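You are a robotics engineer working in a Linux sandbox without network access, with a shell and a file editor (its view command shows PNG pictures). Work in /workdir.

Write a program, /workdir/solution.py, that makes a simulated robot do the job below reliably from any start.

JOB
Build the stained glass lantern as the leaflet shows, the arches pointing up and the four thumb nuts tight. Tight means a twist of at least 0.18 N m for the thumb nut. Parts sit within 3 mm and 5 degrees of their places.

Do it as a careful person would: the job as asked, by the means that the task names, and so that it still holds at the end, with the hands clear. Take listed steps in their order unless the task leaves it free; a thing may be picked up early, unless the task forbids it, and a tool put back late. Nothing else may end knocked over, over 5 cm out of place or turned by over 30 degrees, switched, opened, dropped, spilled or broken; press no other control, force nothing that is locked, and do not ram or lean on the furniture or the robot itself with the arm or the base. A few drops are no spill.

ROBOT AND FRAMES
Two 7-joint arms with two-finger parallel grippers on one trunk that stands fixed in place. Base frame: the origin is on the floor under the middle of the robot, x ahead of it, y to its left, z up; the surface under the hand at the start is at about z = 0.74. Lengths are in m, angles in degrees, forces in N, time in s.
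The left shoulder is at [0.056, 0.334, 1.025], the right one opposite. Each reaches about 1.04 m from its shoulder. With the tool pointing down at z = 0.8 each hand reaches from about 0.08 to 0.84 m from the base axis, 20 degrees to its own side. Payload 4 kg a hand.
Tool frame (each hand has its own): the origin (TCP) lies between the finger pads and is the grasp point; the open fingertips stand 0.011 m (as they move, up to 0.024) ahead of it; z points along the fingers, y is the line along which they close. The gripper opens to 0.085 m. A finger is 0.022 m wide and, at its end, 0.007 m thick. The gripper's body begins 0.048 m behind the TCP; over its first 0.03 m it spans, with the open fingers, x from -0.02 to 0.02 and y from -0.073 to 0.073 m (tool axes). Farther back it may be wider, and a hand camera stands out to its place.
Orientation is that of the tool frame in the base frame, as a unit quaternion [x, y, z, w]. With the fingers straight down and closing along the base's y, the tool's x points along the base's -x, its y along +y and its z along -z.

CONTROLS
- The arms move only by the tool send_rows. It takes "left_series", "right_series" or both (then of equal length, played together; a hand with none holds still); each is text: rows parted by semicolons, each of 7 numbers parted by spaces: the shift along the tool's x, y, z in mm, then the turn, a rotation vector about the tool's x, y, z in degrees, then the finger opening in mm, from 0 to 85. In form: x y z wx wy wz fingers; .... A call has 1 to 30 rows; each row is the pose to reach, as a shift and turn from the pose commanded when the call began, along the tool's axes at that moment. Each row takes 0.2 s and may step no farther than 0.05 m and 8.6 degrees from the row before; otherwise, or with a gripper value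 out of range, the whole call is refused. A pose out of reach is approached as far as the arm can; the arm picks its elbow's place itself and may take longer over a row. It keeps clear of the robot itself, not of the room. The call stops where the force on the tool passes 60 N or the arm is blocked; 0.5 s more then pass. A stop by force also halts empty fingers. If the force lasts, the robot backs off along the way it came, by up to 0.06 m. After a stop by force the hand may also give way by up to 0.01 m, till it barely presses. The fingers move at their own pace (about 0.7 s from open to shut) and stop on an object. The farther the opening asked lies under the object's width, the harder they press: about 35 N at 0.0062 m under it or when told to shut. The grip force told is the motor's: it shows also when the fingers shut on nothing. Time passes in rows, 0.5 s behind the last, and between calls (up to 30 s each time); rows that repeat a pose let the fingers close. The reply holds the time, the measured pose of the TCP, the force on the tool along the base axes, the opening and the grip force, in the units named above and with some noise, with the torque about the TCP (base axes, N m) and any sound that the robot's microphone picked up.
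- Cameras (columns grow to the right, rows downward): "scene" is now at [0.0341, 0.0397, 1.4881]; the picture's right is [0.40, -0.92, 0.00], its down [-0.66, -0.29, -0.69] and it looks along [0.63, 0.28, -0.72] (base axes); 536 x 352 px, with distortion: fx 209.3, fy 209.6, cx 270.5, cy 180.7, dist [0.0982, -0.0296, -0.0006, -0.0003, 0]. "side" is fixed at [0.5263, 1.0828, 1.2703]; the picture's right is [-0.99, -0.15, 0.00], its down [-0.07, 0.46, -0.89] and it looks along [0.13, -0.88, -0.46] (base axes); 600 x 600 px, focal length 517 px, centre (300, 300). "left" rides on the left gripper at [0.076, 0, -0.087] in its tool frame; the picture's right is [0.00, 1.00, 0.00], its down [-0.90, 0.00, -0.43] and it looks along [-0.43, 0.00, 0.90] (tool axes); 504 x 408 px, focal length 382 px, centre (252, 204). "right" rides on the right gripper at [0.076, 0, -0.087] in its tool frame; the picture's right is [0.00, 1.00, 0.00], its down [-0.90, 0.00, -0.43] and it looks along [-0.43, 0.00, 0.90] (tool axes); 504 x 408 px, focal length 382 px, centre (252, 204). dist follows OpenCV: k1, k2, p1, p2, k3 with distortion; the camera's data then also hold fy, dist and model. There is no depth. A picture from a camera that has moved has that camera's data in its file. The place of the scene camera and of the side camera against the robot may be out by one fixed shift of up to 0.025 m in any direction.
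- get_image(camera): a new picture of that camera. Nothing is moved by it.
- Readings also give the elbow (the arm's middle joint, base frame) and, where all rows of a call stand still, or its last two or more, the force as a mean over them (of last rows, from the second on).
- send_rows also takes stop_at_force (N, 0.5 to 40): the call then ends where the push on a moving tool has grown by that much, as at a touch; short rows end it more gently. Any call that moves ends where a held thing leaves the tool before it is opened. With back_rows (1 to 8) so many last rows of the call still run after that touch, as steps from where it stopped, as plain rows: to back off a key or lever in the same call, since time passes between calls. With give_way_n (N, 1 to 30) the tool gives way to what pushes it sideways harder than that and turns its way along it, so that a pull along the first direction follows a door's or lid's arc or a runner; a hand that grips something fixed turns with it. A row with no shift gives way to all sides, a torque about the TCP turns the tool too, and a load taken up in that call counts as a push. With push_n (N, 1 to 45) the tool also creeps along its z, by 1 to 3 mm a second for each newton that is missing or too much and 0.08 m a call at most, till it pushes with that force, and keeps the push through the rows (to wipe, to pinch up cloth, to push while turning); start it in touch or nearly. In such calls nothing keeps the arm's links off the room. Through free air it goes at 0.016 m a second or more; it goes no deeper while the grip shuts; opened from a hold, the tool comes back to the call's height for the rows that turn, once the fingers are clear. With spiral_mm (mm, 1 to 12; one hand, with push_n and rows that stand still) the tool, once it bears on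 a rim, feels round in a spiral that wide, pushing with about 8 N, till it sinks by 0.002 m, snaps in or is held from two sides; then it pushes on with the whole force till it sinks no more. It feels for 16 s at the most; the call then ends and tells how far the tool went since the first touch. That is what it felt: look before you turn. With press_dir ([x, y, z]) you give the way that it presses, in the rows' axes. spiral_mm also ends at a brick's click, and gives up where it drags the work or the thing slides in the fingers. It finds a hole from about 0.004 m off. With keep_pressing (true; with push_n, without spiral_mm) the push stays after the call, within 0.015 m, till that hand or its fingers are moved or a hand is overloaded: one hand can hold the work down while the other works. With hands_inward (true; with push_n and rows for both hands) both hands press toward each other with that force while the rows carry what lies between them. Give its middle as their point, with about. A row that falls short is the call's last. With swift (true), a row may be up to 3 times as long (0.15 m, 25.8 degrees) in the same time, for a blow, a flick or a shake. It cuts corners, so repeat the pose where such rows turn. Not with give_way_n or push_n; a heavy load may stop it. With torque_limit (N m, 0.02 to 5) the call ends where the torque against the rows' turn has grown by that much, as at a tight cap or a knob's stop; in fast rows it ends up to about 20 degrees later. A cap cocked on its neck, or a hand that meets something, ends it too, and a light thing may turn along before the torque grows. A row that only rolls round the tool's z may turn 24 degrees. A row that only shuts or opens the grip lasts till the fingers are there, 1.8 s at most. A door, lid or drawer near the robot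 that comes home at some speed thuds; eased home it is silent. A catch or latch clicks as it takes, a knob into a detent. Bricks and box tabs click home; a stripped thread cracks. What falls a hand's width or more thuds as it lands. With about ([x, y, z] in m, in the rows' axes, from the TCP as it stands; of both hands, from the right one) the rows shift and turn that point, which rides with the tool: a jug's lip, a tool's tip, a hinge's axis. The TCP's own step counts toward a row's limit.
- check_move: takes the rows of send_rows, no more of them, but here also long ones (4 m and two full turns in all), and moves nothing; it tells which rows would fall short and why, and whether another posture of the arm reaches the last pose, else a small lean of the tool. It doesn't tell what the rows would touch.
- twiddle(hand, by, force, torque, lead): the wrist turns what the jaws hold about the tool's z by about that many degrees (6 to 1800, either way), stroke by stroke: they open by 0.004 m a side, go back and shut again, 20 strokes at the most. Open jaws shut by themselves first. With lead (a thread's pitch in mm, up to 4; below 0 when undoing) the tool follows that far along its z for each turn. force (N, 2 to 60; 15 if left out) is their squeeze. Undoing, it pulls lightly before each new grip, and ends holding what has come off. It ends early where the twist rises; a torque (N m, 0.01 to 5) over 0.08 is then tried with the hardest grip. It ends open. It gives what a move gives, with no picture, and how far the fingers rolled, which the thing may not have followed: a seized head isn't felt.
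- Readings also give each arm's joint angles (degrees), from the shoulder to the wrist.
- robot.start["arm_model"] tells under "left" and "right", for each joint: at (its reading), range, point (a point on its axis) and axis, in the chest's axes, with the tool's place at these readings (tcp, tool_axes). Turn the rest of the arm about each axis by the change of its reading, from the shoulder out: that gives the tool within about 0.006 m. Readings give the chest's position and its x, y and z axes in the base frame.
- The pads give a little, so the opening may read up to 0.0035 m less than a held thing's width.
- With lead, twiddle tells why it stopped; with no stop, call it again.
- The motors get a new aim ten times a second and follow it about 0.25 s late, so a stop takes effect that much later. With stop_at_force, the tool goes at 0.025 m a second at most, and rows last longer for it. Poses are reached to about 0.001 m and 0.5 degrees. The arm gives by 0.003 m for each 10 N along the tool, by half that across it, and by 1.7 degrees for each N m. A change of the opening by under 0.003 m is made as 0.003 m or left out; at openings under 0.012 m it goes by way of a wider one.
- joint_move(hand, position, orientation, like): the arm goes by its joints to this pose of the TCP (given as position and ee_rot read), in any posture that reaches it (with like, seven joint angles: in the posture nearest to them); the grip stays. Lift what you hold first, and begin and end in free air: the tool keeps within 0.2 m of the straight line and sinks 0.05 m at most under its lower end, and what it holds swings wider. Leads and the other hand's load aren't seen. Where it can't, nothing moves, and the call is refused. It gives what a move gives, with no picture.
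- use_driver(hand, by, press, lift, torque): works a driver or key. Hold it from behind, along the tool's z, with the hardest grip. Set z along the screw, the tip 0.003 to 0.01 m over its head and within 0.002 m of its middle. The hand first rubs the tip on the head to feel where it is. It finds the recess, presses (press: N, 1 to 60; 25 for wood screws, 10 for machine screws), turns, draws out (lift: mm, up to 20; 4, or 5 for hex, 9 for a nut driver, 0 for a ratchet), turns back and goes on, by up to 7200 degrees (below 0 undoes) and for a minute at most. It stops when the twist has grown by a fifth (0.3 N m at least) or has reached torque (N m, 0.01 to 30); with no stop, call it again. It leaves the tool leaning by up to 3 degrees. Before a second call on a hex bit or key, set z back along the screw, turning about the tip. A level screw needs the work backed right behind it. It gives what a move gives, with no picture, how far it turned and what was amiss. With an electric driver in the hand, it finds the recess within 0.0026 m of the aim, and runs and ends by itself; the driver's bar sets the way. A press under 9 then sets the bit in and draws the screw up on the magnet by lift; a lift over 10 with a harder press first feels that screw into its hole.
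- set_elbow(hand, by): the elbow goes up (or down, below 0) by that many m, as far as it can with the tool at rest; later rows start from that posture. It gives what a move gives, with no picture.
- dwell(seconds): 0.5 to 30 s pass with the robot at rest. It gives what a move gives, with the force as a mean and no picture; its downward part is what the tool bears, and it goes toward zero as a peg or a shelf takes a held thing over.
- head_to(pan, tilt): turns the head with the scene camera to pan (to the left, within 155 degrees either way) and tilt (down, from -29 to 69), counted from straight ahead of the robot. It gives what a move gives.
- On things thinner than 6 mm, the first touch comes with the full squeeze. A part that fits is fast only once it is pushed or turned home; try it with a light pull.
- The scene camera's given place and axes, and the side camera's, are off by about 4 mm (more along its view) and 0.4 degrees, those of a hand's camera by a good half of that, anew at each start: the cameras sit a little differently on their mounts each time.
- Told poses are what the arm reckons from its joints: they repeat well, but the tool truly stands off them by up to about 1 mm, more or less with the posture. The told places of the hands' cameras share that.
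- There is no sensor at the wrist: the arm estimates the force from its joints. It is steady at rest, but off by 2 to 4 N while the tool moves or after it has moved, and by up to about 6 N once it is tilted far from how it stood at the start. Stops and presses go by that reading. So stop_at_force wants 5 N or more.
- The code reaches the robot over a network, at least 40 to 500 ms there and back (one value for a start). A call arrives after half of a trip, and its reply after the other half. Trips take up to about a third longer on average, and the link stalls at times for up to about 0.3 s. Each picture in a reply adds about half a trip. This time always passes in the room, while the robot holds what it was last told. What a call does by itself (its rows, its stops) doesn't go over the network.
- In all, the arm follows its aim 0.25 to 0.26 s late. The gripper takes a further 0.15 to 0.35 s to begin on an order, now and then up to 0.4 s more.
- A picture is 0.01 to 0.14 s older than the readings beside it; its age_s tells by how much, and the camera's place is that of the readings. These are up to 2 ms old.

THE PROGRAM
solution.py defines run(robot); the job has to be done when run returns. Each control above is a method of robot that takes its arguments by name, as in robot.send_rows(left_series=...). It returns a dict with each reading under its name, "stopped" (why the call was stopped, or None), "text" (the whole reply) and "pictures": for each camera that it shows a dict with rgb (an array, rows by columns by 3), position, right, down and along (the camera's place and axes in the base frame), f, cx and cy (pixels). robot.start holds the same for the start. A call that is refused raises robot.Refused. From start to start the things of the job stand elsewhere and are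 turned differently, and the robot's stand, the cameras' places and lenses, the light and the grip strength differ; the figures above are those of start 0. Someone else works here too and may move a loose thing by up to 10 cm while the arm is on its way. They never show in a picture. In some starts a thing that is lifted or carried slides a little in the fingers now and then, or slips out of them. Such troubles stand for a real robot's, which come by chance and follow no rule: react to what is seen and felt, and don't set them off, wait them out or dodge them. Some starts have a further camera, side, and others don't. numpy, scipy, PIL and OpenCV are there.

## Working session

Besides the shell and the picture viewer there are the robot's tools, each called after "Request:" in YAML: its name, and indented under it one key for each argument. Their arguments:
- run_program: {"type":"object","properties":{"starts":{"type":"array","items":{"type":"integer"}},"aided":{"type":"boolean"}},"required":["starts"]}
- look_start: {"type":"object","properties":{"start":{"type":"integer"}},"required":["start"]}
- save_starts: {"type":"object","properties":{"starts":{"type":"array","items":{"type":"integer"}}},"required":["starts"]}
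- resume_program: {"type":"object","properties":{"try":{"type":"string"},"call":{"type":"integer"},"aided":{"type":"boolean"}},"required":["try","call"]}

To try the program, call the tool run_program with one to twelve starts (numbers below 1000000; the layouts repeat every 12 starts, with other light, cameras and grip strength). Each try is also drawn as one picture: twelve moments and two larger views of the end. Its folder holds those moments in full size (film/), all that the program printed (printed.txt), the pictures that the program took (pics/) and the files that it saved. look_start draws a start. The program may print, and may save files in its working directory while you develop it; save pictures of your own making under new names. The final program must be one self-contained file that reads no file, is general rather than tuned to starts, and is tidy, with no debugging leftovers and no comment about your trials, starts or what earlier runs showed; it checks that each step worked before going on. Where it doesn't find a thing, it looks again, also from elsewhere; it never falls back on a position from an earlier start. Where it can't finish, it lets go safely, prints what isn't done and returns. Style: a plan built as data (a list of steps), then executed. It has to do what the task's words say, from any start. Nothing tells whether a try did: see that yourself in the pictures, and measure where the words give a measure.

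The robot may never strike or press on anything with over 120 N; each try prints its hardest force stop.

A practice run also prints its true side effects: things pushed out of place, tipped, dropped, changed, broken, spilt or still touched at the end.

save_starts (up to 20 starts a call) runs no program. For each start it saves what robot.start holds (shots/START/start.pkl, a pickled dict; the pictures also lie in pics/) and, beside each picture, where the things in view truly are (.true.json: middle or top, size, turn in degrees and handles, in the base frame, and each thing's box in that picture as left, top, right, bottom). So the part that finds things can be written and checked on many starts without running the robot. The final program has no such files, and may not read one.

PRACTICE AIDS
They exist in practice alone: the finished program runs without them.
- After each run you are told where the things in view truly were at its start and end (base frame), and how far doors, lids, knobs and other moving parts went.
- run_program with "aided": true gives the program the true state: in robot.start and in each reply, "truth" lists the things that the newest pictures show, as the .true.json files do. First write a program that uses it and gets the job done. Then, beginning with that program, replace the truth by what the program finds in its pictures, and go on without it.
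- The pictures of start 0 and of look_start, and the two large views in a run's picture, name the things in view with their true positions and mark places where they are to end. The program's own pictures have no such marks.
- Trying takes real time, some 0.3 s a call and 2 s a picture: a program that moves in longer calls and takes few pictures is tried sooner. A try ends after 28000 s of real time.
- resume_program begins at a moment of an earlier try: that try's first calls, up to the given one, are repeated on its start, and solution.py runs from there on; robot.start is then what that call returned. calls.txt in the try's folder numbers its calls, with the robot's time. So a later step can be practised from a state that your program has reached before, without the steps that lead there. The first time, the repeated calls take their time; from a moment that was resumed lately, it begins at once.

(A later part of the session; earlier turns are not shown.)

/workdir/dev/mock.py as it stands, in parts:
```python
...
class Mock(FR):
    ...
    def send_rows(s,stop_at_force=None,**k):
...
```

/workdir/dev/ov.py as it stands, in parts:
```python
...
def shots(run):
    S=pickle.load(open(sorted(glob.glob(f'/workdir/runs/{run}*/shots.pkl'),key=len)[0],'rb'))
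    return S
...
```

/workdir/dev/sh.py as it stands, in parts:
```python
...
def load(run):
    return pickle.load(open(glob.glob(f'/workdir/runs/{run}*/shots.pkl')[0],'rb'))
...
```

```bash
cd /workdir && cat dev/ov.py dev/sub.py; grep -n -m1 -B22 -A30 "fingers missed" runs/016_start61/log.txt | cut -c1-220
```

```text
# python3 dev/ov.py RUN v1 v2 ... : overlays of the fits made in these views
exec(open('/workdir/dev/lib.py').read())
KINDS={k.name:k for k in list(globals().values()) if isinstance(k,Kind)}
def shots(run):
    S=pickle.load(open(sorted(glob.glob(f'/workdir/runs/{run}*/shots.pkl'),key=len)[0],'rb'))
    return S
def getview(s):
    if s['pic']['rgb'].ndim<3: s['pic']['rgb']=cv2.imdecode(s['pic']['rgb'],1)
    a=FakeArm(s['h']); a.mount_error=s['mount']; a.calibrated=s['cal']
    T=[Thing(KINDS[k],p,n) for k,n,p,l in s['things']]
    a.load=next((t for t,x in zip(T,s['things']) if x[3]),None)
    return views_of([s],{s['h']:a})[0],T
def fitted(s):
    v,T=getview(s); out=[]
    for name,pcs in s['fits']:
        for k,p in pcs:
            t=min([t for t in T if t.kind.name==k],key=lambda t:norm(t.place-p[:3,3]),default=None)
            if t is None: t=Thing(KINDS[k],p); T.append(t)
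            t.pose=p
            if t not in out: out.append(t)
    if v.load: v.load_solids=v.load.solids(1)
    return v,T,out
if __name__=='__main__':
    import argparse
    a=argparse.ArgumentParser();a.add_argument('run');a.add_argument('i',nargs='*',type=int);a.add_argument('-c',type=int,default=3);a.add_argument('-s',type=float,default=1.2);a.add_argument('-n',action='store_true');a.add_argument('--crop',type=int,nargs=4)
    a=a.parse_args();S=shots(a.run);ims=[]
    for i in a.i:
        v,T,out=fitted(S[i])
        im=overlay(v,out,T,a.s,False) if out and not a.n else cv2.resize((255*(v.rgb[:,:,::-1]/255)**.8).astype(np.uint8),None,fx=a.s,fy=a.s,interpolation=cv2.INTER_CUBIC)
        if a.crop: c=(np.array(a.crop)*a.s).astype(int); im=im[c[1]:c[3],c[0]:c[2]].copy()
        cv2.putText(im,str(i),(3,14),0,0.5,(0,255,255),1); ims.append(im)
    mont(ims,min(a.c,len(ims)),'/workdir/v/m.png')
def sub(f,a,b):
    f='/workdir/'+f; s=open(f).read(); assert s.count(a)==1,(f,s.count(a),a); open(f,'w').write(s.replace(a,b))
def between(f,a,b,new):
    f='/workdir/'+f; s=open(f).read(); i=s.index(a); j=s.index(b,i) if b else len(s); open(f,'w').write(s[:i]+new+s[j:])
34-* set_down left | call 47 v 22 t 123.3
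35-   fit v22 candle 1.00 n 48 d [ 0.42  0.03 -0.13  0.   -0.18  0.  ] at [419.9   -3.9  767.13  -0.06   0.05 -15.23]
36-   see_load ('slide', array([ 0.63, -0.39,  0.39,  0.09,  0.15, -0.  ]))
37-   lower ('22.0 went 19.60', 'F', array([-2.3, -2.6,  0.1]), 'stopped in row 16 (left hand): the force on the tool changed by as much as was asked; the ')
38-   fit v23 candle 0.96 n 109 d [-0.57  0.23 -0.24 -0.    0.    0.  ] at [419.43  -3.77 739.76  -0.     0.   -15.  ]
39-   fit v24 candle 0.93 n 109 d [-0.19 -0.15 -0.07 -0.    0.    0.  ] at [419.24  -3.92 739.93  -0.     0.   -15.  ]
40-   take ('left', 'tilt 0 roll 58 bend 41 spare 234 gap 37.6', array([ 0.2, -2.6, -1.7]), array([   5.7,   72.3,  -77. ,   95.4, -107.1,  -75.9,   68. ]), 'call', 61)
41-   fit v25 candle 0.71 n 108 d [-0.11  0.04  0.29 -0.01  0.86  0.  ] at [557.94 100.64 889.41  -0.75  -0.82 -82.97]
42-   best v25 candle 0.82 d [ 0.65  0.03 -0.06 -0.1  -0.29  0.  ]
43-   see_load ('slide', array([ 0.54,  0.26, -0.47,  0.43, -0.75, -0.  ]))
44-   fit v25 base 0.94 n 764 d [ 0.26 -0.29 -0.26  0.    0.   -0.02] at [558.39 100.65 739.68  -0.    -0.   -53.04]
45-   fit v26 base 0.96 n 464 d [-0.06 -0.27 -0.48 -0.    0.    0.01] at [558.33 100.38 739.52  -0.     0.   -53.02]
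46-   fit v27 base 0.96 n 444 d [-0.03  0.18 -0.36 -0.    0.    0.  ] at [558.3  100.56 739.64  -0.     0.   -53.02]
47-   align (array([-0.32,  0.04, -0.4 , -0.18, -0.13,  0.02]), 'spare 169', array([ 0.8, -2.1, -1.2]), 'call', 69)
48-   lower ('11.0 went 10.80', 'F', array([ 0.5, -1.3, -2. ]), '')
49-   fit v28 base 0.90 n 968 d [ 0.31 -0.15  0.03 -0.    0.   -0.01] at [558.62 100.41 740.03  -0.     0.   -53.03]
50-   fit v28 candle 0.97 n 86 d [ 0.09 -0.23  0.1   0.02  0.05 -0.  ] at [558.7  100.18 758.13   0.02   0.05 -53.03]
51-* mount post | call 74 v 29 t 189.1
52-   fit v29 post holder 0.91 n 568 d [-0.33 -0.44  0.39 -0.   -0.   -0.25] at [ 555.48 -103.98  740.39   -0.     -0.      5.67]
53-   fit v29 post 0.95 n 273 d [-0.62  0.14 -0.03  0.07  0.19  0.01] at [518.76 -74.27 745.97   0.07   0.19   5.68]
54-   fit v30 post holder 0.87 n 763 d [ 0.39  0.33 -0.44 -0.   -0.    0.06] at [ 555.87 -103.65  739.56   -0.     -0.      5.73]
55-   fit v30 post 0.84 n 363 d [-0.11  0.02 -0.04 -0.    0.01 -0.37] at [519.   -73.96 745.93   0.07   0.21   5.38]
56:!! TROUBLE in take : the fingers missed the post | call 82 v 31
57-* free_hands | call 82 v 31 t 201.5
58-* find_again post | call 84 v 31 t 204.8
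59-   search ('post', True, 'v31-35', 'mid', array([519.44, -74.09, 801.07]), 'lean 0 low 6.0', 'in', 'post holder', '')
60-   search ('post', True, 'v36-40', 'mid', array([519.65, -74.36, 800.86]), 'lean 0 low 5.8', 'in', 'post holder', '')
61-* mount post | call 104 v 41 t 244.9
62-   fit v41 post holder 0.85 n 1362 d [ 0.01 -0.15 -0.27 -0.    0.    0.1 ] at [ 555.79 -103.96  739.73   -0.      0.      5.67]
63-   fit v41 post 0.76 n 258 d [ 0.06  0.09 -0.02 -0.01  0.01 -0.24] at [519.7  -74.65 745.84  -0.18  -0.03   6.31]
64-   fit v42 post holder 0.90 n 1258 d [ 0.25  0.47  0.16 -0.    0.   -0.03] at [ 556.04 -103.5   740.16   -0.      0.      5.64]
65-   fit v42 post 0.87 n 252 d [-0.13  0.18 -0.04  0.13 -0.06 -0.39] at [519.84 -73.98 745.79  -0.05  -0.09   5.89]
66-   take ('left', 'tilt 0 roll 47 bend 65 spare 104 gap 20.1', array([ 0.6, -0.6, -0.8]), array([  15.3,   76.9,  -87.1,   63. , -103. ,  -93.5,   95.8]), 'call', 111)
67-   fit v43 post 0.96 n 284 d [-0.67  0.17  0.77  0.3   0.33  0.03] at [410.72 120.95 895.79  -0.57  -0.47 -52.86]
68-   see_load ('slide', array([-0.21,  0.35, -1.  ,  0.3 , -0.33, -0.03]))
69-   fit v43 base 0.92 n 401 d [-0.78  0.15 -0.36 -0.    0.    0.04] at [558.15 100.55 739.67  -0.     0.   -52.98]
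70-   fit v44 base 0.94 n 561 d [ 0.33 -0.43 -0.17 -0.    0.    0.03] at [558.47 100.12 739.83  -0.     0.   -52.95]
71-   fit v45 base 0.92 n 553 d [-0.08  0.    0.01  0.    0.   -0.06] at [558.39 100.13 740.01   0.     0.   -53.02]
72-   fit v46 base 0.95 n 553 d [-0.13  0.15 -0.21  0.    0.    0.03] at [558.26 100.27 739.79   0.     0.   -52.98]
73-   align (array([-0.09,  0.21,  0.01, -0.23, -0.06,  0.12]), 'spare 176', array([ 0.5, -1.1, -0.9]), 'call', 121)
74-   lower ('11.0 went 10.80', 'F', array([-0.6, -0.9, -2.7]), '')
75-   lower ('115.2 went 115.10', 'F', array([-3.2,  1. , -0.5]), '')
76-   fit v47 base 0.87 n 737 d [ 0.08 -0.04 -0.27 -0.    0.   -0.01] at [558.34 100.23 739.73  -0.     0.   -52.99]
77-   fit v47 post 0.74 n 248 d [-0.25 -0.09 -2.02 -0.4  -0.04 -0.71] at [493.67 109.18 750.7   -0.41  -0.04 -53.69]
78-* mount post | call 127 v 48 t 302.3
79-   fit v48 post holder 0.86 n 1178 d [-0.36 -0.39 -0.56 -0.    0.    0.08] at [ 555.68 -103.89  739.44   -0.      0.      5.71]
80-   fit v48 post 0.77 n 258 d [ 0.03 -0.   -0.01 -0.08  0.13 -0.19] at [585.26 -67.77 745.99  -0.08   0.13   5.52]
81-   fit v49 post holder 0.90 n 1039 d [ 0.04  0.28 -0.25 -0.   -0.    0.03] at [ 555.72 -103.61  739.75   -0.      0.      5.74]
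82-   fit v49 post 0.88 n 252 d [-0.11 -0.05 -0.06 -0.06  0.1  -0.02] at [585.17 -67.52 745.93  -0.14   0.23   5.53]
83-   take ('left', 'tilt 0 roll 43 bend 74 spare 60 gap 20.1', array([-1.4, -1.9,  0.1]), array([  17.6,   75.5,  -79. ,   47.9, -108.2,  -91.7,  110.2]), 'call', 134)
84-   fit v50 post 0.92 n 284 d [-0.31  0.12  0.96  0.28  0.39  0.01] at [537.27 -48.28 895.11  -0.29  -0.59 -53.06]
85-   see_load ('slide', array([ 0.21,  0.36, -1.26,  0.28, -0.39, -0.01]))
86-   fit v50 base 0.96 n 723 d [ 0.31  0.    0.27 -0.    0.   -0.06] at [558.66 100.23 739.99  -0.     0.   -53.05]
```

```bash
cd /workdir && sed -n 78,86p runs/016_start61/calls.txt | cut -c1-260; echo; sed -n 108,113p runs/016_start61/calls.txt | cut -c1-260; echo;  sed -n 154,158p runs/016_start61/calls.txt | cut -c1-260; echo; sed -n 331,336p runs/016_start61/calls.txt | cut -c1-260; echo;  sed -n 155,159p runs/016_start68/calls.txt | cut -c1-260; python3 - <<'E'
import pickle
S=pickle.load(open('/workdir/runs/016_start61/states.pkl','rb'))
print(sorted(S)[:40])
s=pickle.loads(S[82]); print(s['reading'])
E
```

```text
78 194.8 s get_image
79 196.9 s send_rows
80 198.2 s send_rows
81 199.8 s send_rows
82 201.5 s send_rows
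83 203.2 s send_rows
84 204.8 s send_rows
85 206.1 s send_rows
86 206.5 s get_image

108 262.9 s get_image
109 265.1 s send_rows
110 268.2 s send_rows
111 269.7 s send_rows
112 271.6 s send_rows
113 275.7 s send_rows

154 358.2 s send_rows
155 359.9 s send_rows
156 361.6 s send_rows
157 363.1 s send_rows
158 364.8 s send_rows

331 741.1 s send_rows
332 742.2 s send_rows
333 743.9 s send_rows
334 745.3 s send_rows
335 746.8 s send_rows
336 748.5 s send_rows

155 338.0 s send_rows
156 339.4 s send_rows
157 341.2 s send_rows
158 343.5 s send_rows
159 345.1 s send_rows
[0, 19, 31, 38, 47, 54, 62, 74, 82, 104, 112, 127, 135, 148, 156, 178, 186, 209, 231, 233, 253, 261, 283, 291, 304, 326, 334, 356, 364, 377, 385, 407, 415, 430, 438, 453, 461, 476, 486, 508]
{'stopped': None, 'text': "time: 201.5\nleft_position: [0.5269, -0.017, 0.9319]\nleft_ee_rot: [0.802, -0.598, 0.001, -0.001]\nleft_force: [0.0, -1.8, -2.2]\nleft_mean force: [0.03, -1.76, -2.17]\nleft_wrist_torque: [0.46, 0.33, 0.06]\nleft_finger_gap: 0.038\nleft_gripper_force: 0.1\nleft_joint angles: [12.7, 81.7, -116.5, 64.5, -85.9, -117.4, 175.3]\nleft_elbow: [0.4691, 0.2531, 1.091]\nright_position: [0.4003, -0.5208, 1.0988]\nright_ee_rot: [1.0, -0.001, 0.003, 0.0]\nright_force: [1.0, -0.4, -1.3]\nright_mean force: [1.26, -0.38, -1.18]\nright_wrist_torque: [0.05, -0.05, -0.06]\nright_finger_gap: 0.0851\nright_gripper_force: 0.0\nright_joint angles: [-13.5, 10.3, 19.9, 85.8, -3.6, 84.3, 33.3]\nright_elbow: [0.1339, -0.354, 1.438]\nleft joints allow a turn about the tool's z of: [0.0, -350.0]\nchest position: [-0.0001, 0.0001, 1.0248]\nchest axes: [[1.0, 0.0, 0.0], [0.0, 1.0, 0.0], [0.0, 0.0, 1.0]]\nhead pan, tilt: [12.0, 41.2]", 'time': 201.5, 'left_position': [0.5269, -0.017, 0.9319], 'left_ee_rot': [0.802, -0.598, 0.001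, -0.001], 'left_force': [0.0, -1.8, -2.2], 'left_mean force': [0.03, -1.76, -2.17], 'left_wrist_torque': [0.46, 0.33, 0.06], 'left_finger_gap': 0.038, 'left_gripper_force': 0.1, 'left_joint angles': [12.7, 81.7, -116.5, 64.5, -85.9, -117.4, 175.3], 'left_elbow': [0.4691, 0.2531, 1.091], 'right_position': [0.4003, -0.5208, 1.0988], 'right_ee_rot': [1.0, -0.001, 0.003, 0.0], 'right_force': [1.0, -0.4, -1.3], 'right_mean force': [1.26, -0.38, -1.18], 'right_wrist_torque': [0.05, -0.05, -0.06], 'right_finger_gap': 0.0851, 'right_gripper_force': 0.0, 'right_joint angles': [-13.5, 10.3, 19.9, 85.8, -3.6, 84.3, 33.3], 'right_elbow': [0.1339, -0.354, 1.438], "left joints allow a turn about the tool's z of": [0.0, -350.0], 'chest position': [-0.0001, 0.0001, 1.0248], 'chest axes': [[1.0, 0.0, 0.0], [0.0, 1.0, 0.0], [0.0, 0.0, 1.0]], 'head pan, tilt': [12.0, 41.2]}
```

```bash
cd /workdir && cat > dev/post.py <<'E'
import pickle,sys,glob,numpy as np
np.set_printoptions(precision=0,suppress=True,linewidth=200)
S=pickle.load(open(f'/workdir/runs/{sys.argv[1]}/shots.pkl','rb'))
a,b=int(sys.argv[2]),int(sys.argv[3])
for i,s in enumerate(S[a:b],a):
    h=s['h']; r=s['r']; print(i,h[0],'call',s['call'],np.array(r[h+'_position'])*1000,np.array(r[h+'_joint angles']),'elbow',np.array(r[h+'_elbow'])*1000)
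E
python3 dev/post.py 016_start61 0 60; python3 - <<'E'
import pickle
s=pickle.load(open('/workdir/shots/1/start.pkl','rb'))
print(s['arm_model']['left']['range'], s['arm_model']['right']['range'])
E
```

```text
0 l call 3 [ 479.  221. 1089.] [ -3.   1. -24. 103.  11.  53. -26.] elbow [  66.  336. 1446.]
1 r call 4 [ 479. -301. 1089.] [-15.  -2. -19. 106.   2.  51.  -6.] elbow [  44. -332. 1445.]
2 l call 6 [ 600.  221. 1089.] [ -1.  13. -21.  94.  22.  44. -30.] elbow [ 153.  337. 1435.]
3 r call 7 [ 601. -300. 1089.] [-11.  11. -19.  96.  11.  41. -12.] elbow [ 136. -351. 1438.]
4 l call 9 [ 719.  220. 1089.] [  1.  24. -18.  84.  32.  36. -36.] elbow [ 232.  332. 1409.]
5 r call 10 [ 720. -300. 1089.] [ -6.  22. -15.  86.  18.  31. -17.] elbow [ 218. -353. 1414.]
6 l call 12 [ 719.  482. 1090.] [-41.  29. -36.  81.  12.  34.   8.] elbow [ 207.  466. 1395.]
7 r call 13 [ 719.  -42. 1090.] [ 30.  33.  -5.  68.  34.  47. -49.] elbow [ 261. -221. 1378.]
8 l call 15 [ 599.  481. 1090.] [-54.  18. -43.  91.   5.  43.  13.] elbow [ 129.  436. 1426.]
9 r call 16 [ 600.  -41. 1090.] [ 33.  23.  -8.  79.  28.  55. -51.] elbow [ 201. -246. 1412.]
10 l call 18 [ 479.  480. 1089.] [-69.   5. -44. 100.  -9.  53.  29.] elbow [  65.  364. 1444.]
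11 r call 19 [ 480.  -40. 1089.] [ 37.  14. -11.  87.  24.  63. -55.] elbow [ 146. -272. 1433.]
12 l call 23 [506.  78. 960.] [ -3.  47. -65.  78.  42.  81.  94.] elbow [ 363.  354. 1316.]
13 l call 25 [558.  46. 959.] [  8.  48. -49.  63.  34.  82.  39.] elbow [ 368.  293. 1309.]
14 l call 27 [608.  79. 960.] [ 11.  48. -34.  55.  25.  83. -13.] elbow [ 368.  278. 1306.]
15 l call 29 [600. 138. 960.] [ 10.  41. -21.  65.  14.  76. -68.] elbow [ 333.  290. 1342.]
16 l call 31 [542. 156. 959.] [  16.   32.   -6.   80.    4.   68. -127.] elbow [ 273.  275. 1383.]
17 l call 33 [691. 261. 959.] [ -3.  53. -28.  44.  22.  87. -10.] elbow [ 392.  353. 1283.]
18 l call 35 [590. 233. 960.] [-18.  47. -60.  73.  40.  81. 103.] elbow [ 348.  432. 1314.]
19 l call 38 [600. 312. 960.] [   4.   35.    4.   74.   -2.   71. -128.] elbow [ 301.  319. 1370.]
20 l call 41 [802. -15. 879.] [ 12.  58. -26.  63.  36.  25. -16.] elbow [ 409.  263. 1250.]
21 l call 43 [848. -45. 814.] [ 15.  71. -27.  46.  36.  28. -12.] elbow [ 443.  231. 1167.]
22 l call 49 [412.   5. 807.] [ 55.  39.  19. 139.  20. -39. -19.] elbow [ 218.  118. 1352.]
23 l call 56 [419.  -3. 908.] [   5.   62.  -86.   88. -118.  -87.   74.] elbow [ 428.  311. 1229.]
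24 l call 58 [418.  -3. 823.] [   5.   68.  -80.   94. -112.  -79.   70.] elbow [ 448.  306. 1186.]
25 l call 64 [557. 102. 929.] [  -7.   70.  -96.   74. -108. -100.  164.] elbow [ 449.  391. 1175.]
26 l call 67 [557. 102. 815.] [  -8.   79.  -89.   80. -101.  -92.  161.] elbow [ 466.  398. 1111.]
27 l call 69 [559. 102. 808.] [  -8.   80.  -89.   80. -101.  -92.  161.] elbow [ 467.  398. 1108.]
28 l call 74 [559. 100. 900.] [  -7.   72.  -94.   74. -107.  -99.  164.] elbow [ 455.  388. 1159.]
29 l call 76 [533.  -5. 943.] [  11.   80. -116.   63.  -88. -118.  176.] elbow [ 468.  263. 1103.]
30 l call 78 [530. -11. 937.] [  12.   80. -115.   64.  -88. -117.  175.] elbow [ 468.  259. 1100.]
31 l call 86 [520. -16. 976.] [  13.   76. -114.   62.  -91. -117.  176.] elbow [ 460.  254. 1133.]
32 l call 88 [520. -16. 978.] [  13.   76. -114.   62.  -91. -117.  176.] elbow [ 460.  254. 1134.]
33 l call 90 [ 588. -136. 1069.] [  30.   63.  -97.   26.  -92. -103.  164.] elbow [ 389.  153. 1220.]
34 l call 92 [ 605.  -35. 1070.] [  23.   62.  -95.   25.  -96. -112.  106.] elbow [ 404.  197. 1228.]
35 l call 94 [ 521.   21. 1069.] [   9.   53.  -82.   52. -124. -106.   28.] elbow [ 389.  291. 1284.]
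36 l call 96 [520. -15. 964.] [   9.   60.  -80.   63. -121.  -95.   21.] elbow [ 420.  282. 1238.]
37 l call 98 [572. -50. 964.] [  18.   66.  -83.   42. -111. -102.   95.] elbow [ 427.  220. 1199.]
38 l call 100 [ 562. -112.  964.] [  30.   69.  -83.   26. -106. -106.  164.] elbow [ 403.  142. 1182.]
39 l call 102 [ 547. -115.  963.] [  30.   75. -110.   33.  -81. -114.  175.] elbow [ 418.  140. 1141.]
40 l call 104 [ 545. -114.  964.] [  29.   74. -108.   34.  -84. -113.  175.] elbow [ 418.  144. 1145.]
41 l call 106 [519. -73. 971.] [  19.   67.  -90.   50. -108. -105.  102.] elbow [ 427.  214. 1195.]
42 l call 108 [519. -74. 886.] [  16.   74.  -89.   60. -105.  -97.   97.] elbow [ 449.  229. 1149.]
43 l call 114 [411. 122. 993.] [ -14.   62. -107.   96. -121. -102.  143.] elbow [ 413.  430. 1231.]
44 l call 117 [493. 110. 981.] [ -10.   63.  -99.   81. -116. -102.  157.] elbow [ 425.  408. 1219.]
45 l call 119 [494. 110. 975.] [ -10.   64.  -99.   82. -116. -102.  156.] elbow [ 427.  408. 1216.]
46 l call 121 [495. 110. 975.] [ -10.   64.  -99.   82. -116. -102.  157.] elbow [ 426.  409. 1217.]
47 l call 127 [495. 110. 951.] [ -10.   66.  -98.   84. -114. -100.  155.] elbow [ 433.  412. 1201.]
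48 l call 129 [584. -66. 972.] [  24.   66.  -79.   32. -112. -104.  119.] elbow [ 415.  186. 1198.]
49 l call 131 [584. -67. 887.] [  19.   72.  -80.   44. -109.  -96.  112.] elbow [ 441.  211. 1158.]
50 l call 137 [536. -47. 992.] [  17.   64.  -87.   49. -112. -105.  165.] elbow [ 423.  234. 1215.]
51 l call 140 [549.  37. 981.] [   4.   64.  -91.   61. -113. -104.  166.] elbow [ 436.  317. 1214.]
52 l call 142 [550.  37. 975.] [   4.   65.  -91.   61. -112. -103.  165.] elbow [ 438.  318. 1211.]
53 l call 148 [550.  36. 951.] [   3.   66.  -90.   64. -112. -100.  164.] elbow [ 443.  324. 1199.]
54 l call 150 [537. -48. 961.] [  18.   78. -115.   53.  -85. -118.  175.] elbow [ 454.  215. 1120.]
55 l call 152 [534. -55. 954.] [  19.   79. -116.   54.  -83. -117.  175.] elbow [ 454.  211. 1112.]
56 l call 160 [527. -56. 988.] [  19.   74. -114.   52.  -87. -117.  175.] elbow [ 446.  210. 1143.]
57 l call 162 [526. -57. 988.] [  19.   75. -114.   53.  -88. -117.  175.] elbow [ 447.  212. 1142.]
58 l call 164 [ 592. -208. 1070.] [ 35.  65. -98.  25. -87. -94. 165.] elbow [ 377.  124. 1210.]
59 l call 166 [ 615. -108. 1070.] [  28.   63.  -97.   23.  -91. -103.  108.] elbow [ 394.  164. 1220.]
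[[-175.0, 175.0], [-126.0, 126.0], [-175.0, 175.0], [2.0, 145.0], [-175.0, 175.0], [-117.0, 117.0], [-175.0, 175.0]] [[-175.0, 175.0], [-126.0, 126.0], [-175.0, 175.0], [2.0, 145.0], [-175.0, 175.0], [-117.0, 117.0], [-175.0, 175.0]]
```

```bash
cd /workdir && cat > dev/post2.py <<'E'
import pickle,sys,glob,numpy as np
np.set_printoptions(precision=0,suppress=True,linewidth=200)
for run in sorted(glob.glob('/workdir/runs/'+sys.argv[1]+'*/shots.pkl')):
    S=pickle.load(open(run,'rb')); out=run.split('/')[-2]
    for h in('left','right'):
        J=np.array([s['r'][h+'_joint angles'] for s in S if s['h']==h]); E=np.array([s['r'][h+'_elbow'] for s in S if s['h']==h])*1000
        out+=' | %s n %d flipped %d |j5|max %.0f j6 %.0f..%.0f |j7|max %.0f elbowz min %.0f'%(h[0],len(J),(J[:,5]<0).sum(),np.abs(J[:,4]).max(),J[:,5].min(),J[:,5].max(),np.abs(J[:,6]).max(),E[:,2].min())
    print(out)
E
python3 dev/post2.py 016; python3 dev/post2.py 014; python3 dev/post2.py 013
```

```text
016_start60 | l n 133 flipped 0 |j5|max 39 j6 28..102 |j7|max 143 elbowz min 1149 | r n 6 flipped 0 |j5|max 13 j6 30..60 |j7|max 46 elbowz min 1374
016_start61 | l n 201 flipped 185 |j5|max 149 j6 -118..87 |j7|max 176 elbowz min 1100 | r n 47 flipped 0 |j5|max 34 j6 15..94 |j7|max 147 elbowz min 1171
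016_start62 | l n 177 flipped 1 |j5|max 56 j6 -22..105 |j7|max 136 elbowz min 1184 | r n 6 flipped 0 |j5|max 12 j6 30..60 |j7|max 46 elbowz min 1372
016_start63 | l n 28 flipped 0 |j5|max 38 j6 25..97 |j7|max 128 elbowz min 1138 | r n 8 flipped 0 |j5|max 26 j6 19..62 |j7|max 52 elbowz min 1213
016_start64 | l n 95 flipped 0 |j5|max 36 j6 34..100 |j7|max 124 elbowz min 1207 | r n 38 flipped 0 |j5|max 32 j6 31..97 |j7|max 133 elbowz min 1223
016_start65 | l n 218 flipped 0 |j5|max 65 j6 36..108 |j7|max 148 elbowz min 1132 | r n 6 flipped 0 |j5|max 18 j6 30..60 |j7|max 50 elbowz min 1377
016_start66 | l n 136 flipped 0 |j5|max 106 j6 28..105 |j7|max 144 elbowz min 1164 | r n 36 flipped 9 |j5|max 103 j6 -72..99 |j7|max 145 elbowz min 1126
016_start67 | l n 190 flipped 0 |j5|max 65 j6 32..110 |j7|max 149 elbowz min 1161 | r n 9 flipped 0 |j5|max 43 j6 13..68 |j7|max 58 elbowz min 1204
016_start68 | l n 74 flipped 0 |j5|max 40 j6 34..99 |j7|max 130 elbowz min 1192 | r n 107 flipped 0 |j5|max 156 j6 0..100 |j7|max 133 elbowz min 1162
016_start69 | l n 71 flipped 0 |j5|max 51 j6 35..101 |j7|max 136 elbowz min 1157 | r n 66 flipped 0 |j5|max 34 j6 10..104 |j7|max 120 elbowz min 1190
016_start70 | l n 118 flipped 0 |j5|max 36 j6 21..106 |j7|max 124 elbowz min 1173 | r n 45 flipped 1 |j5|max 39 j6 -21..100 |j7|max 119 elbowz min 1201
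016_start71 | l n 122 flipped 0 |j5|max 44 j6 34..101 |j7|max 130 elbowz min 1183 | r n 24 flipped 1 |j5|max 36 j6 -20..98 |j7|max 130 elbowz min 1173
014_start48 | l n 181 flipped 0 |j5|max 81 j6 28..102 |j7|max 132 elbowz min 1150 | r n 30 flipped 0 |j5|max 48 j6 30..64 |j7|max 46 elbowz min 1315
014_start49 | l n 111 flipped 1 |j5|max 45 j6 -36..98 |j7|max 129 elbowz min 1164 | r n 45 flipped 0 |j5|max 34 j6 32..104 |j7|max 143 elbowz min 1194
014_start50 | l n 60 flipped 0 |j5|max 21 j6 32..108 |j7|max 117 elbowz min 1221 | r n 6 flipped 0 |j5|max 19 j6 30..61 |j7|max 49 elbowz min 1378
014_start51 | l n 73 flipped 0 |j5|max 48 j6 35..102 |j7|max 133 elbowz min 1182 | r n 18 flipped 1 |j5|max 30 j6 -37..95 |j7|max 85 elbowz min 1215
014_start52 | l n 38 flipped 0 |j5|max 40 j6 34..99 |j7|max 126 elbowz min 1213 | r n 18 flipped 0 |j5|max 30 j6 31..100 |j7|max 84 elbowz min 1323
014_start53 | l n 38 flipped 0 |j5|max 63 j6 32..101 |j7|max 148 elbowz min 1205 | r n 6 flipped 0 |j5|max 14 j6 31..59 |j7|max 41 elbowz min 1366
014_start54 | l n 106 flipped 0 |j5|max 58 j6 0..102 |j7|max 134 elbowz min 1186 | r n 61 flipped 8 |j5|max 112 j6 -87..99 |j7|max 154 elbowz min 1134
014_start55 | l n 16 flipped 0 |j5|max 48 j6 34..98 |j7|max 134 elbowz min 1223 | r n 32 flipped 0 |j5|max 76 j6 31..90 |j7|max 107 elbowz min 1167
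014_start56 | l n 94 flipped 0 |j5|max 46 j6 34..101 |j7|max 134 elbowz min 1157 | r n 82 flipped 1 |j5|max 43 j6 -12..107 |j7|max 130 elbowz min 1165
014_start57 | l n 62 flipped 0 |j5|max 48 j6 35..100 |j7|max 134 elbowz min 1163 | r n 98 flipped 0 |j5|max 35 j6 17..105 |j7|max 151 elbowz min 1188
014_start58 | l n 108 flipped 1 |j5|max 38 j6 -1..98 |j7|max 126 elbowz min 1090 | r n 38 flipped 0 |j5|max 34 j6 31..97 |j7|max 132 elbowz min 1191
014_start59 | l n 106 flipped 0 |j5|max 26 j6 32..107 |j7|max 134 elbowz min 1210 | r n 23 flipped 1 |j5|max 31 j6 -20..98 |j7|max 128 elbowz min 1166
013_start36 | l n 170 flipped 0 |j5|max 32 j6 29..102 |j7|max 126 elbowz min 1150 | r n 6 flipped 0 |j5|max 12 j6 30..60 |j7|max 46 elbowz min 1372
013_start37 | l n 114 flipped 1 |j5|max 50 j6 -30..105 |j7|max 134 elbowz min 1147 | r n 35 flipped 0 |j5|max 24 j6 31..103 |j7|max 143 elbowz min 1187
013_start38 | l n 136 flipped 0 |j5|max 67 j6 32..106 |j7|max 173 elbowz min 1233 | r n 45 flipped 0 |j5|max 52 j6 30..86 |j7|max 44 elbowz min 1149
013_start39 | l n 138 flipped 0 |j5|max 74 j6 32..107 |j7|max 128 elbowz min 1207 | r n 45 flipped 1 |j5|max 47 j6 -35..64 |j7|max 54 elbowz min 1207
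013_start40 | l n 134 flipped 0 |j5|max 44 j6 33..107 |j7|max 140 elbowz min 1203 | r n 53 flipped 0 |j5|max 52 j6 30..89 |j7|max 113 elbowz min 1250
013_start41 | l n 14 flipped 0 |j5|max 59 j6 41..96 |j7|max 136 elbowz min 1161 | r n 6 flipped 0 |j5|max 24 j6 31..61 |j7|max 51 elbowz min 1378
013_start42 | l n 38 flipped 0 |j5|max 73 j6 34..115 |j7|max 104 elbowz min 1126 | r n 6 flipped 0 |j5|max 34 j6 31..62 |j7|max 55 elbowz min 1377
013_start43 | l n 91 flipped 0 |j5|max 38 j6 33..104 |j7|max 120 elbowz min 1227 | r n 15 flipped 0 |j5|max 44 j6 28..70 |j7|max 59 elbowz min 1200
013_start44 | l n 38 flipped 0 |j5|max 78 j6 34..114 |j7|max 106 elbowz min 1109 | r n 6 flipped 0 |j5|max 44 j6 33..64 |j7|max 59 elbowz min 1374
013_start45 | l n 56 flipped 0 |j5|max 51 j6 36..105 |j7|max 136 elbowz min 1189 | r n 65 flipped 0 |j5|max 41 j6 32..94 |j7|max 118 elbowz min 1180
013_start46 | l n 82 flipped 0 |j5|max 39 j6 33..99 |j7|max 127 elbowz min 1169 | r n 44 flipped 0 |j5|max 36 j6 31..103 |j7|max 117 elbowz min 1192
013_start47 | l n 130 flipped 0 |j5|max 62 j6 34..111 |j7|max 135 elbowz min 1126 | r n 27 flipped 1 |j5|max 26 j6 -18..101 |j7|max 142 elbowz min 1167
```

```bash
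cd /workdir && cat > solution.py <<'E'
import numpy as np
def run(robot):
    def show(tag,r): print(tag,r['time'],r['left_position'],r['left_ee_rot'],r['left_joint angles'],r['left_elbow'],r['stopped'])
    r=robot.start; show('start',r)
    r=robot.send_rows(left_series=';'.join(f'0 0 {-20*i} 0 0 0 85' for i in range(1,5))); show('up',r)
    for p,like in (([0.40,0.52,1.10],[0,15,0,90,0,80,0]),([0.5,0.33,1.15],[0,15,0,90,0,80,0]),([0.6,0.33,1.25],[0,15,0,90,0,80,0])):
        try:
            r=robot.joint_move(hand='left',position=p,orientation=[1,0,0,0],like=like); show('jm',r); print(r['text'][-400:])
            if r['left_joint angles'][5]>0: break
        except robot.Refused as e: print('refused',p,e)
E
for x in "64 60" "67 94" "70 96" "70 119" "68 97"; do set -- $x; echo "== $1"; sed -n "$(($2-7)),$(($2+4))p" runs/016_start$1/log.txt | cut -c1-200; done
```

```text
== 64
   fit v30 base 0.90 n 560 d [-0.18 -0.23  0.07  0.    0.    0.1 ] at [511.32  61.05 740.07   0.     0.   -76.87]
   fit v31 base 0.89 n 554 d [ 0.13 -0.02 -0.23  0.    0.    0.02] at [511.44  61.03 739.77   0.     0.   -76.86]
   align (array([-0.02,  0.25,  0.29,  0.05, -0.04, -0.09]), 'spare 203', array([-1.3,  0.3,  2.4]), 'call', 75)
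   lower ('11.0 went 11.50', 'F', array([0.6, 1. , 2.2]), '')
   lower ('114.8 went 114.50', 'F', array([0.5, 1.3, 2.9]), '')
   fit v32 base 0.82 n 730 d [ 0.05 -0.23 -0.62  0.    0.   -0.04] at [511.49  60.81 739.38   0.     0.   -76.9 ]
   fit v32 post 0.78 n 251 d [-0.05 -0.4  -2.76 -0.19 -0.44 -0.29] at [456.21  94.78 749.62  -0.19  -0.44 -77.19]
!! TROUBLE in mount : the post is not seen in its seat | call 81 v 33
* free_hands | call 81 v 33 t 188.7
* find_again post | call 81 v 33 t 188.7
   search ('post', True, 'v33-37', 'mid', array([456.22,  95.11, 808.08]), 'lean 0 low 13.1', 'in', 'base', '')
   search ('post', True, 'v38-42', 'mid', array([456.41,  95.42, 807.91]), 'lean 0 low 12.9', 'in', 'base', '')
== 67
   fit v49 base 0.85 n 813 d [ 0.14 -0.08 -0.07 -0.    0.    0.  ] at [663.4  173.54 739.93  -0.     0.   -86.49]
   fit v50 base 0.87 n 815 d [-0.13 -0.17 -0.13 -0.    0.   -0.01] at [663.27 173.37 739.87  -0.     0.   -86.5 ]
   align (array([-0.53, -0.05,  0.25, -0.08,  0.11, -0.21]), 'spare 82', array([-1.3, -0.9, -0.5]), 'call', 140)
   lower ('11.0 went 11.30', 'F', array([-1.3, -0.2,  0.6]), '')
   lower ('114.9 went 114.60', 'F', array([-3.7, -0.2,  0. ]), '')
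   fit v51 base 0.80 n 996 d [0.12 0.19 0.12 0.   0.   0.01] at [663.39 173.56 740.12   0.     0.   -86.49]
   fit v51 post 0.70 n 248 d [-0.21 -0.01 -2.78  0.16 -0.42  0.02] at [620.08 124.82 750.34   0.16  -0.42 -86.47]
!! TROUBLE in mount : the post is not seen in its seat | call 146 v 52
* free_hands | call 146 v 52 t 290.0
* find_again post | call 146 v 52 t 290.0
   search ('post', True, 'v52-56', 'mid', array([620.43, 124.67, 808.16]), 'lean 0 low 13.1', 'in', 'base', '')
   search ('post', True, 'v57-61', 'mid', array([620.2 , 124.78, 807.82]), 'lean 0 low 12.8', 'in', 'base', '')
== 70
   fit v45 base 0.82 n 930 d [ 0.16 -0.03 -0.07  0.    0.    0.05] at [546.37  74.48 739.93   0.     0.    92.59]
   fit v46 base 0.86 n 939 d [-0.25  0.09 -0.22  0.    0.   -0.04] at [546.12  74.57 739.78   0.     0.    92.55]
   align (array([ 0.14,  0.41,  0.12,  0.08, -0.27,  0.35]), 'spare 180', array([-1.1,  0.6, -1.6]), 'call', 125)
   lower ('11.0 went 10.50', 'F', array([ 0.1,  0.3, -1.6]), '')
   lower ('115.6 went 115.90', 'F', array([ 0.8, -0.6, -0.1]), '')
   fit v47 base 0.82 n 1096 d [ 0.06 -0.01 -0.12  0.    0.   -0.01] at [546.19  74.57 739.88   0.     0.    92.54]
   fit v47 post 0.84 n 248 d [-0.23 -0.09 -2.97 -0.03 -0.47  0.06] at [497.96 118.4  749.9   -0.03  -0.47  92.6 ]
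!! TROUBLE in mount : the post is not seen in its seat | call 131 v 48
* free_hands | call 131 v 48 t 287.4
* find_again post | call 131 v 48 t 287.4
   search ('post', True, 'v48-52', 'mid', array([498.45, 118.63, 808.17]), 'lean 0 low 13.1', 'in', 'base', '')
   search ('post', True, 'v53-57', 'mid', array([498.19, 118.63, 807.52]), 'lean 0 low 12.5', 'in', 'base', '')
== 70
   fit v62 base 0.84 n 1181 d [ 0.01  0.   -0.08 -0.    0.   -0.03] at [546.06  74.48 739.92  -0.     0.    92.62]
   fit v63 base 0.82 n 1178 d [ 0.04  0.02  0.15 -0.    0.    0.03] at [546.1   74.5  740.15  -0.     0.    92.65]
   align (array([-0.39, -0.06, -0.26, -0.02, -0.24,  0.09]), 'spare 136', array([ 0.3, -1.1, -0.6]), 'call', 168)
   lower ('11.0 went 11.00', 'F', array([ 0.1, -1.5, -0.3]), '')
   lower ('114.7 went 114.90', 'F', array([-4.7,  0.7, -0.4]), '')
   fit v64 base 0.79 n 1359 d [ 0.14  0.05 -0.08 -0.    0.    0.18] at [546.24  74.55 739.92  -0.     0.    92.83]
   fit v64 post 0.81 n 247 d [-0.19 -0.16 -3.1   0.08 -0.46 -0.09] at [502.37  26.18 749.82   0.08  -0.46  92.73]
!! TROUBLE in mount : the post is not seen in its seat | call 174 v 65
* free_hands | call 174 v 65 t 393.7
* find_again post | call 174 v 65 t 393.7
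   search ('post', True, 'v65-69', 'mid', array([502.72,  26.12, 808.03]), 'lean 0 low 13.0', 'in', 'base', '')
   search ('post', True, 'v70-74', 'mid', array([502.59,  26.36, 807.57]), 'lean 0 low 12.6', 'in', 'base', '')
== 68
   search ('post', True, 'v48-52', 'mid', array([461.95, 121.65, 750.  ]), 'lean 90 low 0.0', 'in', 'post', '')
   tell_top_from_bottom ('post', 90)
   search ('post', True, 'v53-57', 'mid', array([462.18, 122.02, 750.  ]), 'lean 90 low 0.0', 'in', 'post', '')
* mount post | call 149 v 58 t 322.2
* pick_up post | call 149 v 58 t 322.2
   fit v58 post 0.91 n 290 d [ 0.6  -0.26  0.05 -0.   -0.   -0.04] at [509.88  93.36 750.05 -46.47 -77.08 148.92]
   fit v59 post 0.90 n 290 d [-0.08  0.02 -0.14 -0.   -0.   -0.04] at [509.78  93.35 749.86 -46.52 -77.05 148.88]
!! TROUBLE in take : the fingers missed the post | call 157 v 60
* free_hands | call 157 v 60 t 341.2
* find_again post | call 159 v 60 t 345.1
   tell_top_from_bottom ('post', 89)
   search ('post', True, 'v60-64', 'mid', array([462.16, 121.43, 750.  ]), 'lean 90 low 0.0', 'in', 'post', '')
```

Request:
resume_program:
  try: "016_start61"
  call: 84

```text
start 61: the program ran to its end; ended at 217 s after 2 calls; force stops 0; side effects: none; picture: runs/020_start61/film.png
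truly, at the start (base frame, m): lantern base middle [0.558, 0.102, 0.807], turned -53.0 degrees; corner post middle [0.519, -0.073, 0.801], turned -84.0 degrees; corner post middle [0.526, -0.139, 0.801], turned -84.0 degrees; corner post middle [0.585, -0.066, 0.801], turned -84.0 degrees; corner post middle [0.591, -0.132, 0.801], turned -84.0 degrees; candle middle [0.883, -0.064, 0.765], turned -90.0 degrees; blue pane middle [0.662, 0.268, 0.798], turned -91.0 degrees; red pane middle [0.558, 0.269, 0.798], turned -91.0 degrees; green pane middle [0.714, 0.267, 0.798], turned -91.0 degrees; yellow pane middle [0.61, 0.268, 0.798], turned -91.0 degrees; crown plate middle [0.586, 0.454, 0.749], turned -65.0 degrees; lantern roof middle [0.601, -0.238, 0.775], turned 71.0 degrees; thumb nut middle [0.702, -0.075, 0.754], turned -20.0 degrees; thumb nut middle [0.707, -0.248, 0.754], turned -116.0 degrees; thumb nut middle [0.698, 0.145, 0.754], turned -106.0 degrees; thumb nut middle [0.821, -0.09, 0.754], turned -29.0 degrees
truly, at the end (base frame, m): lantern base middle [0.558, 0.102, 0.807], turned -53.0 degrees; corner post middle [0.519, -0.073, 0.801], turned -84.0 degrees; corner post middle [0.526, -0.139, 0.801], turned -84.0 degrees; corner post middle [0.585, -0.066, 0.801], turned -84.0 degrees; corner post middle [0.591, -0.132, 0.801], turned -84.0 degrees; candle middle [0.558, 0.102, 0.783], turned -174.0 degrees; blue pane middle [0.662, 0.268, 0.798], turned -91.0 degrees; red pane middle [0.558, 0.269, 0.798], turned -91.0 degrees; green pane middle [0.714, 0.267, 0.798], turned -91.0 degrees; yellow pane middle [0.61, 0.268, 0.798], turned -91.0 degrees; crown plate middle [0.586, 0.454, 0.749], turned -65.0 degrees; lantern roof middle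 [0.601, -0.238, 0.775], turned 71.0 degrees; thumb nut middle [0.702, -0.075, 0.754], turned -20.0 degrees; thumb nut middle [0.707, -0.248, 0.754], turned -116.0 degrees; thumb nut middle [0.698, 0.145, 0.754], turned -106.0 degrees; thumb nut middle [0.821, -0.09, 0.754], turned -29.0 degrees
start 204.8 [0.5219, -0.0163, 0.9763] [0.804, -0.595, 0.008, -0.002] [12.7, 75.9, -114.3, 61.7, -90.8, -117.4, 175.5] [0.4599, 0.2538, 1.133] None
up 205.9 [0.5197, -0.0163, 0.987] [0.805, -0.593, 0.009, -0.002] [13.0, 74.7, -114.4, 61.0, -91.4, -117.8, 175.4] [0.4569, 0.2529, 1.1412] None
jm 217.3 [0.3995, 0.5203, 1.1006] [1.0, -0.001, 0.001, -0.002] [-22.4, 10.1, 8.6, 85.2, -1.4, 84.6, 31.1] [0.127, 0.3641, 1.4391] None
8]
right_ee_rot: [1.0, -0.001, 0.003, 0.0]
right_force: [1.4, 0.7, -1.8]
right_wrist_torque: [-0.11, -0.03, 0.03]
right_finger_gap: 0.0851
right_gripper_force: 0.1
right_joint angles: [-13.5, 10.3, 19.9, 85.8, -3.6, 84.3, 33.3]
right_elbow: [0.134, -0.3542, 1.4379]
chest position: [-0.0001, 0.0001, 1.0248]
chest axes: [[1.0, 0.0, 0.0], [0.0, 1.0, 0.0], [0.0, 0.0, 1.0]]
head pan, tilt: [12.0, 41.2]
```

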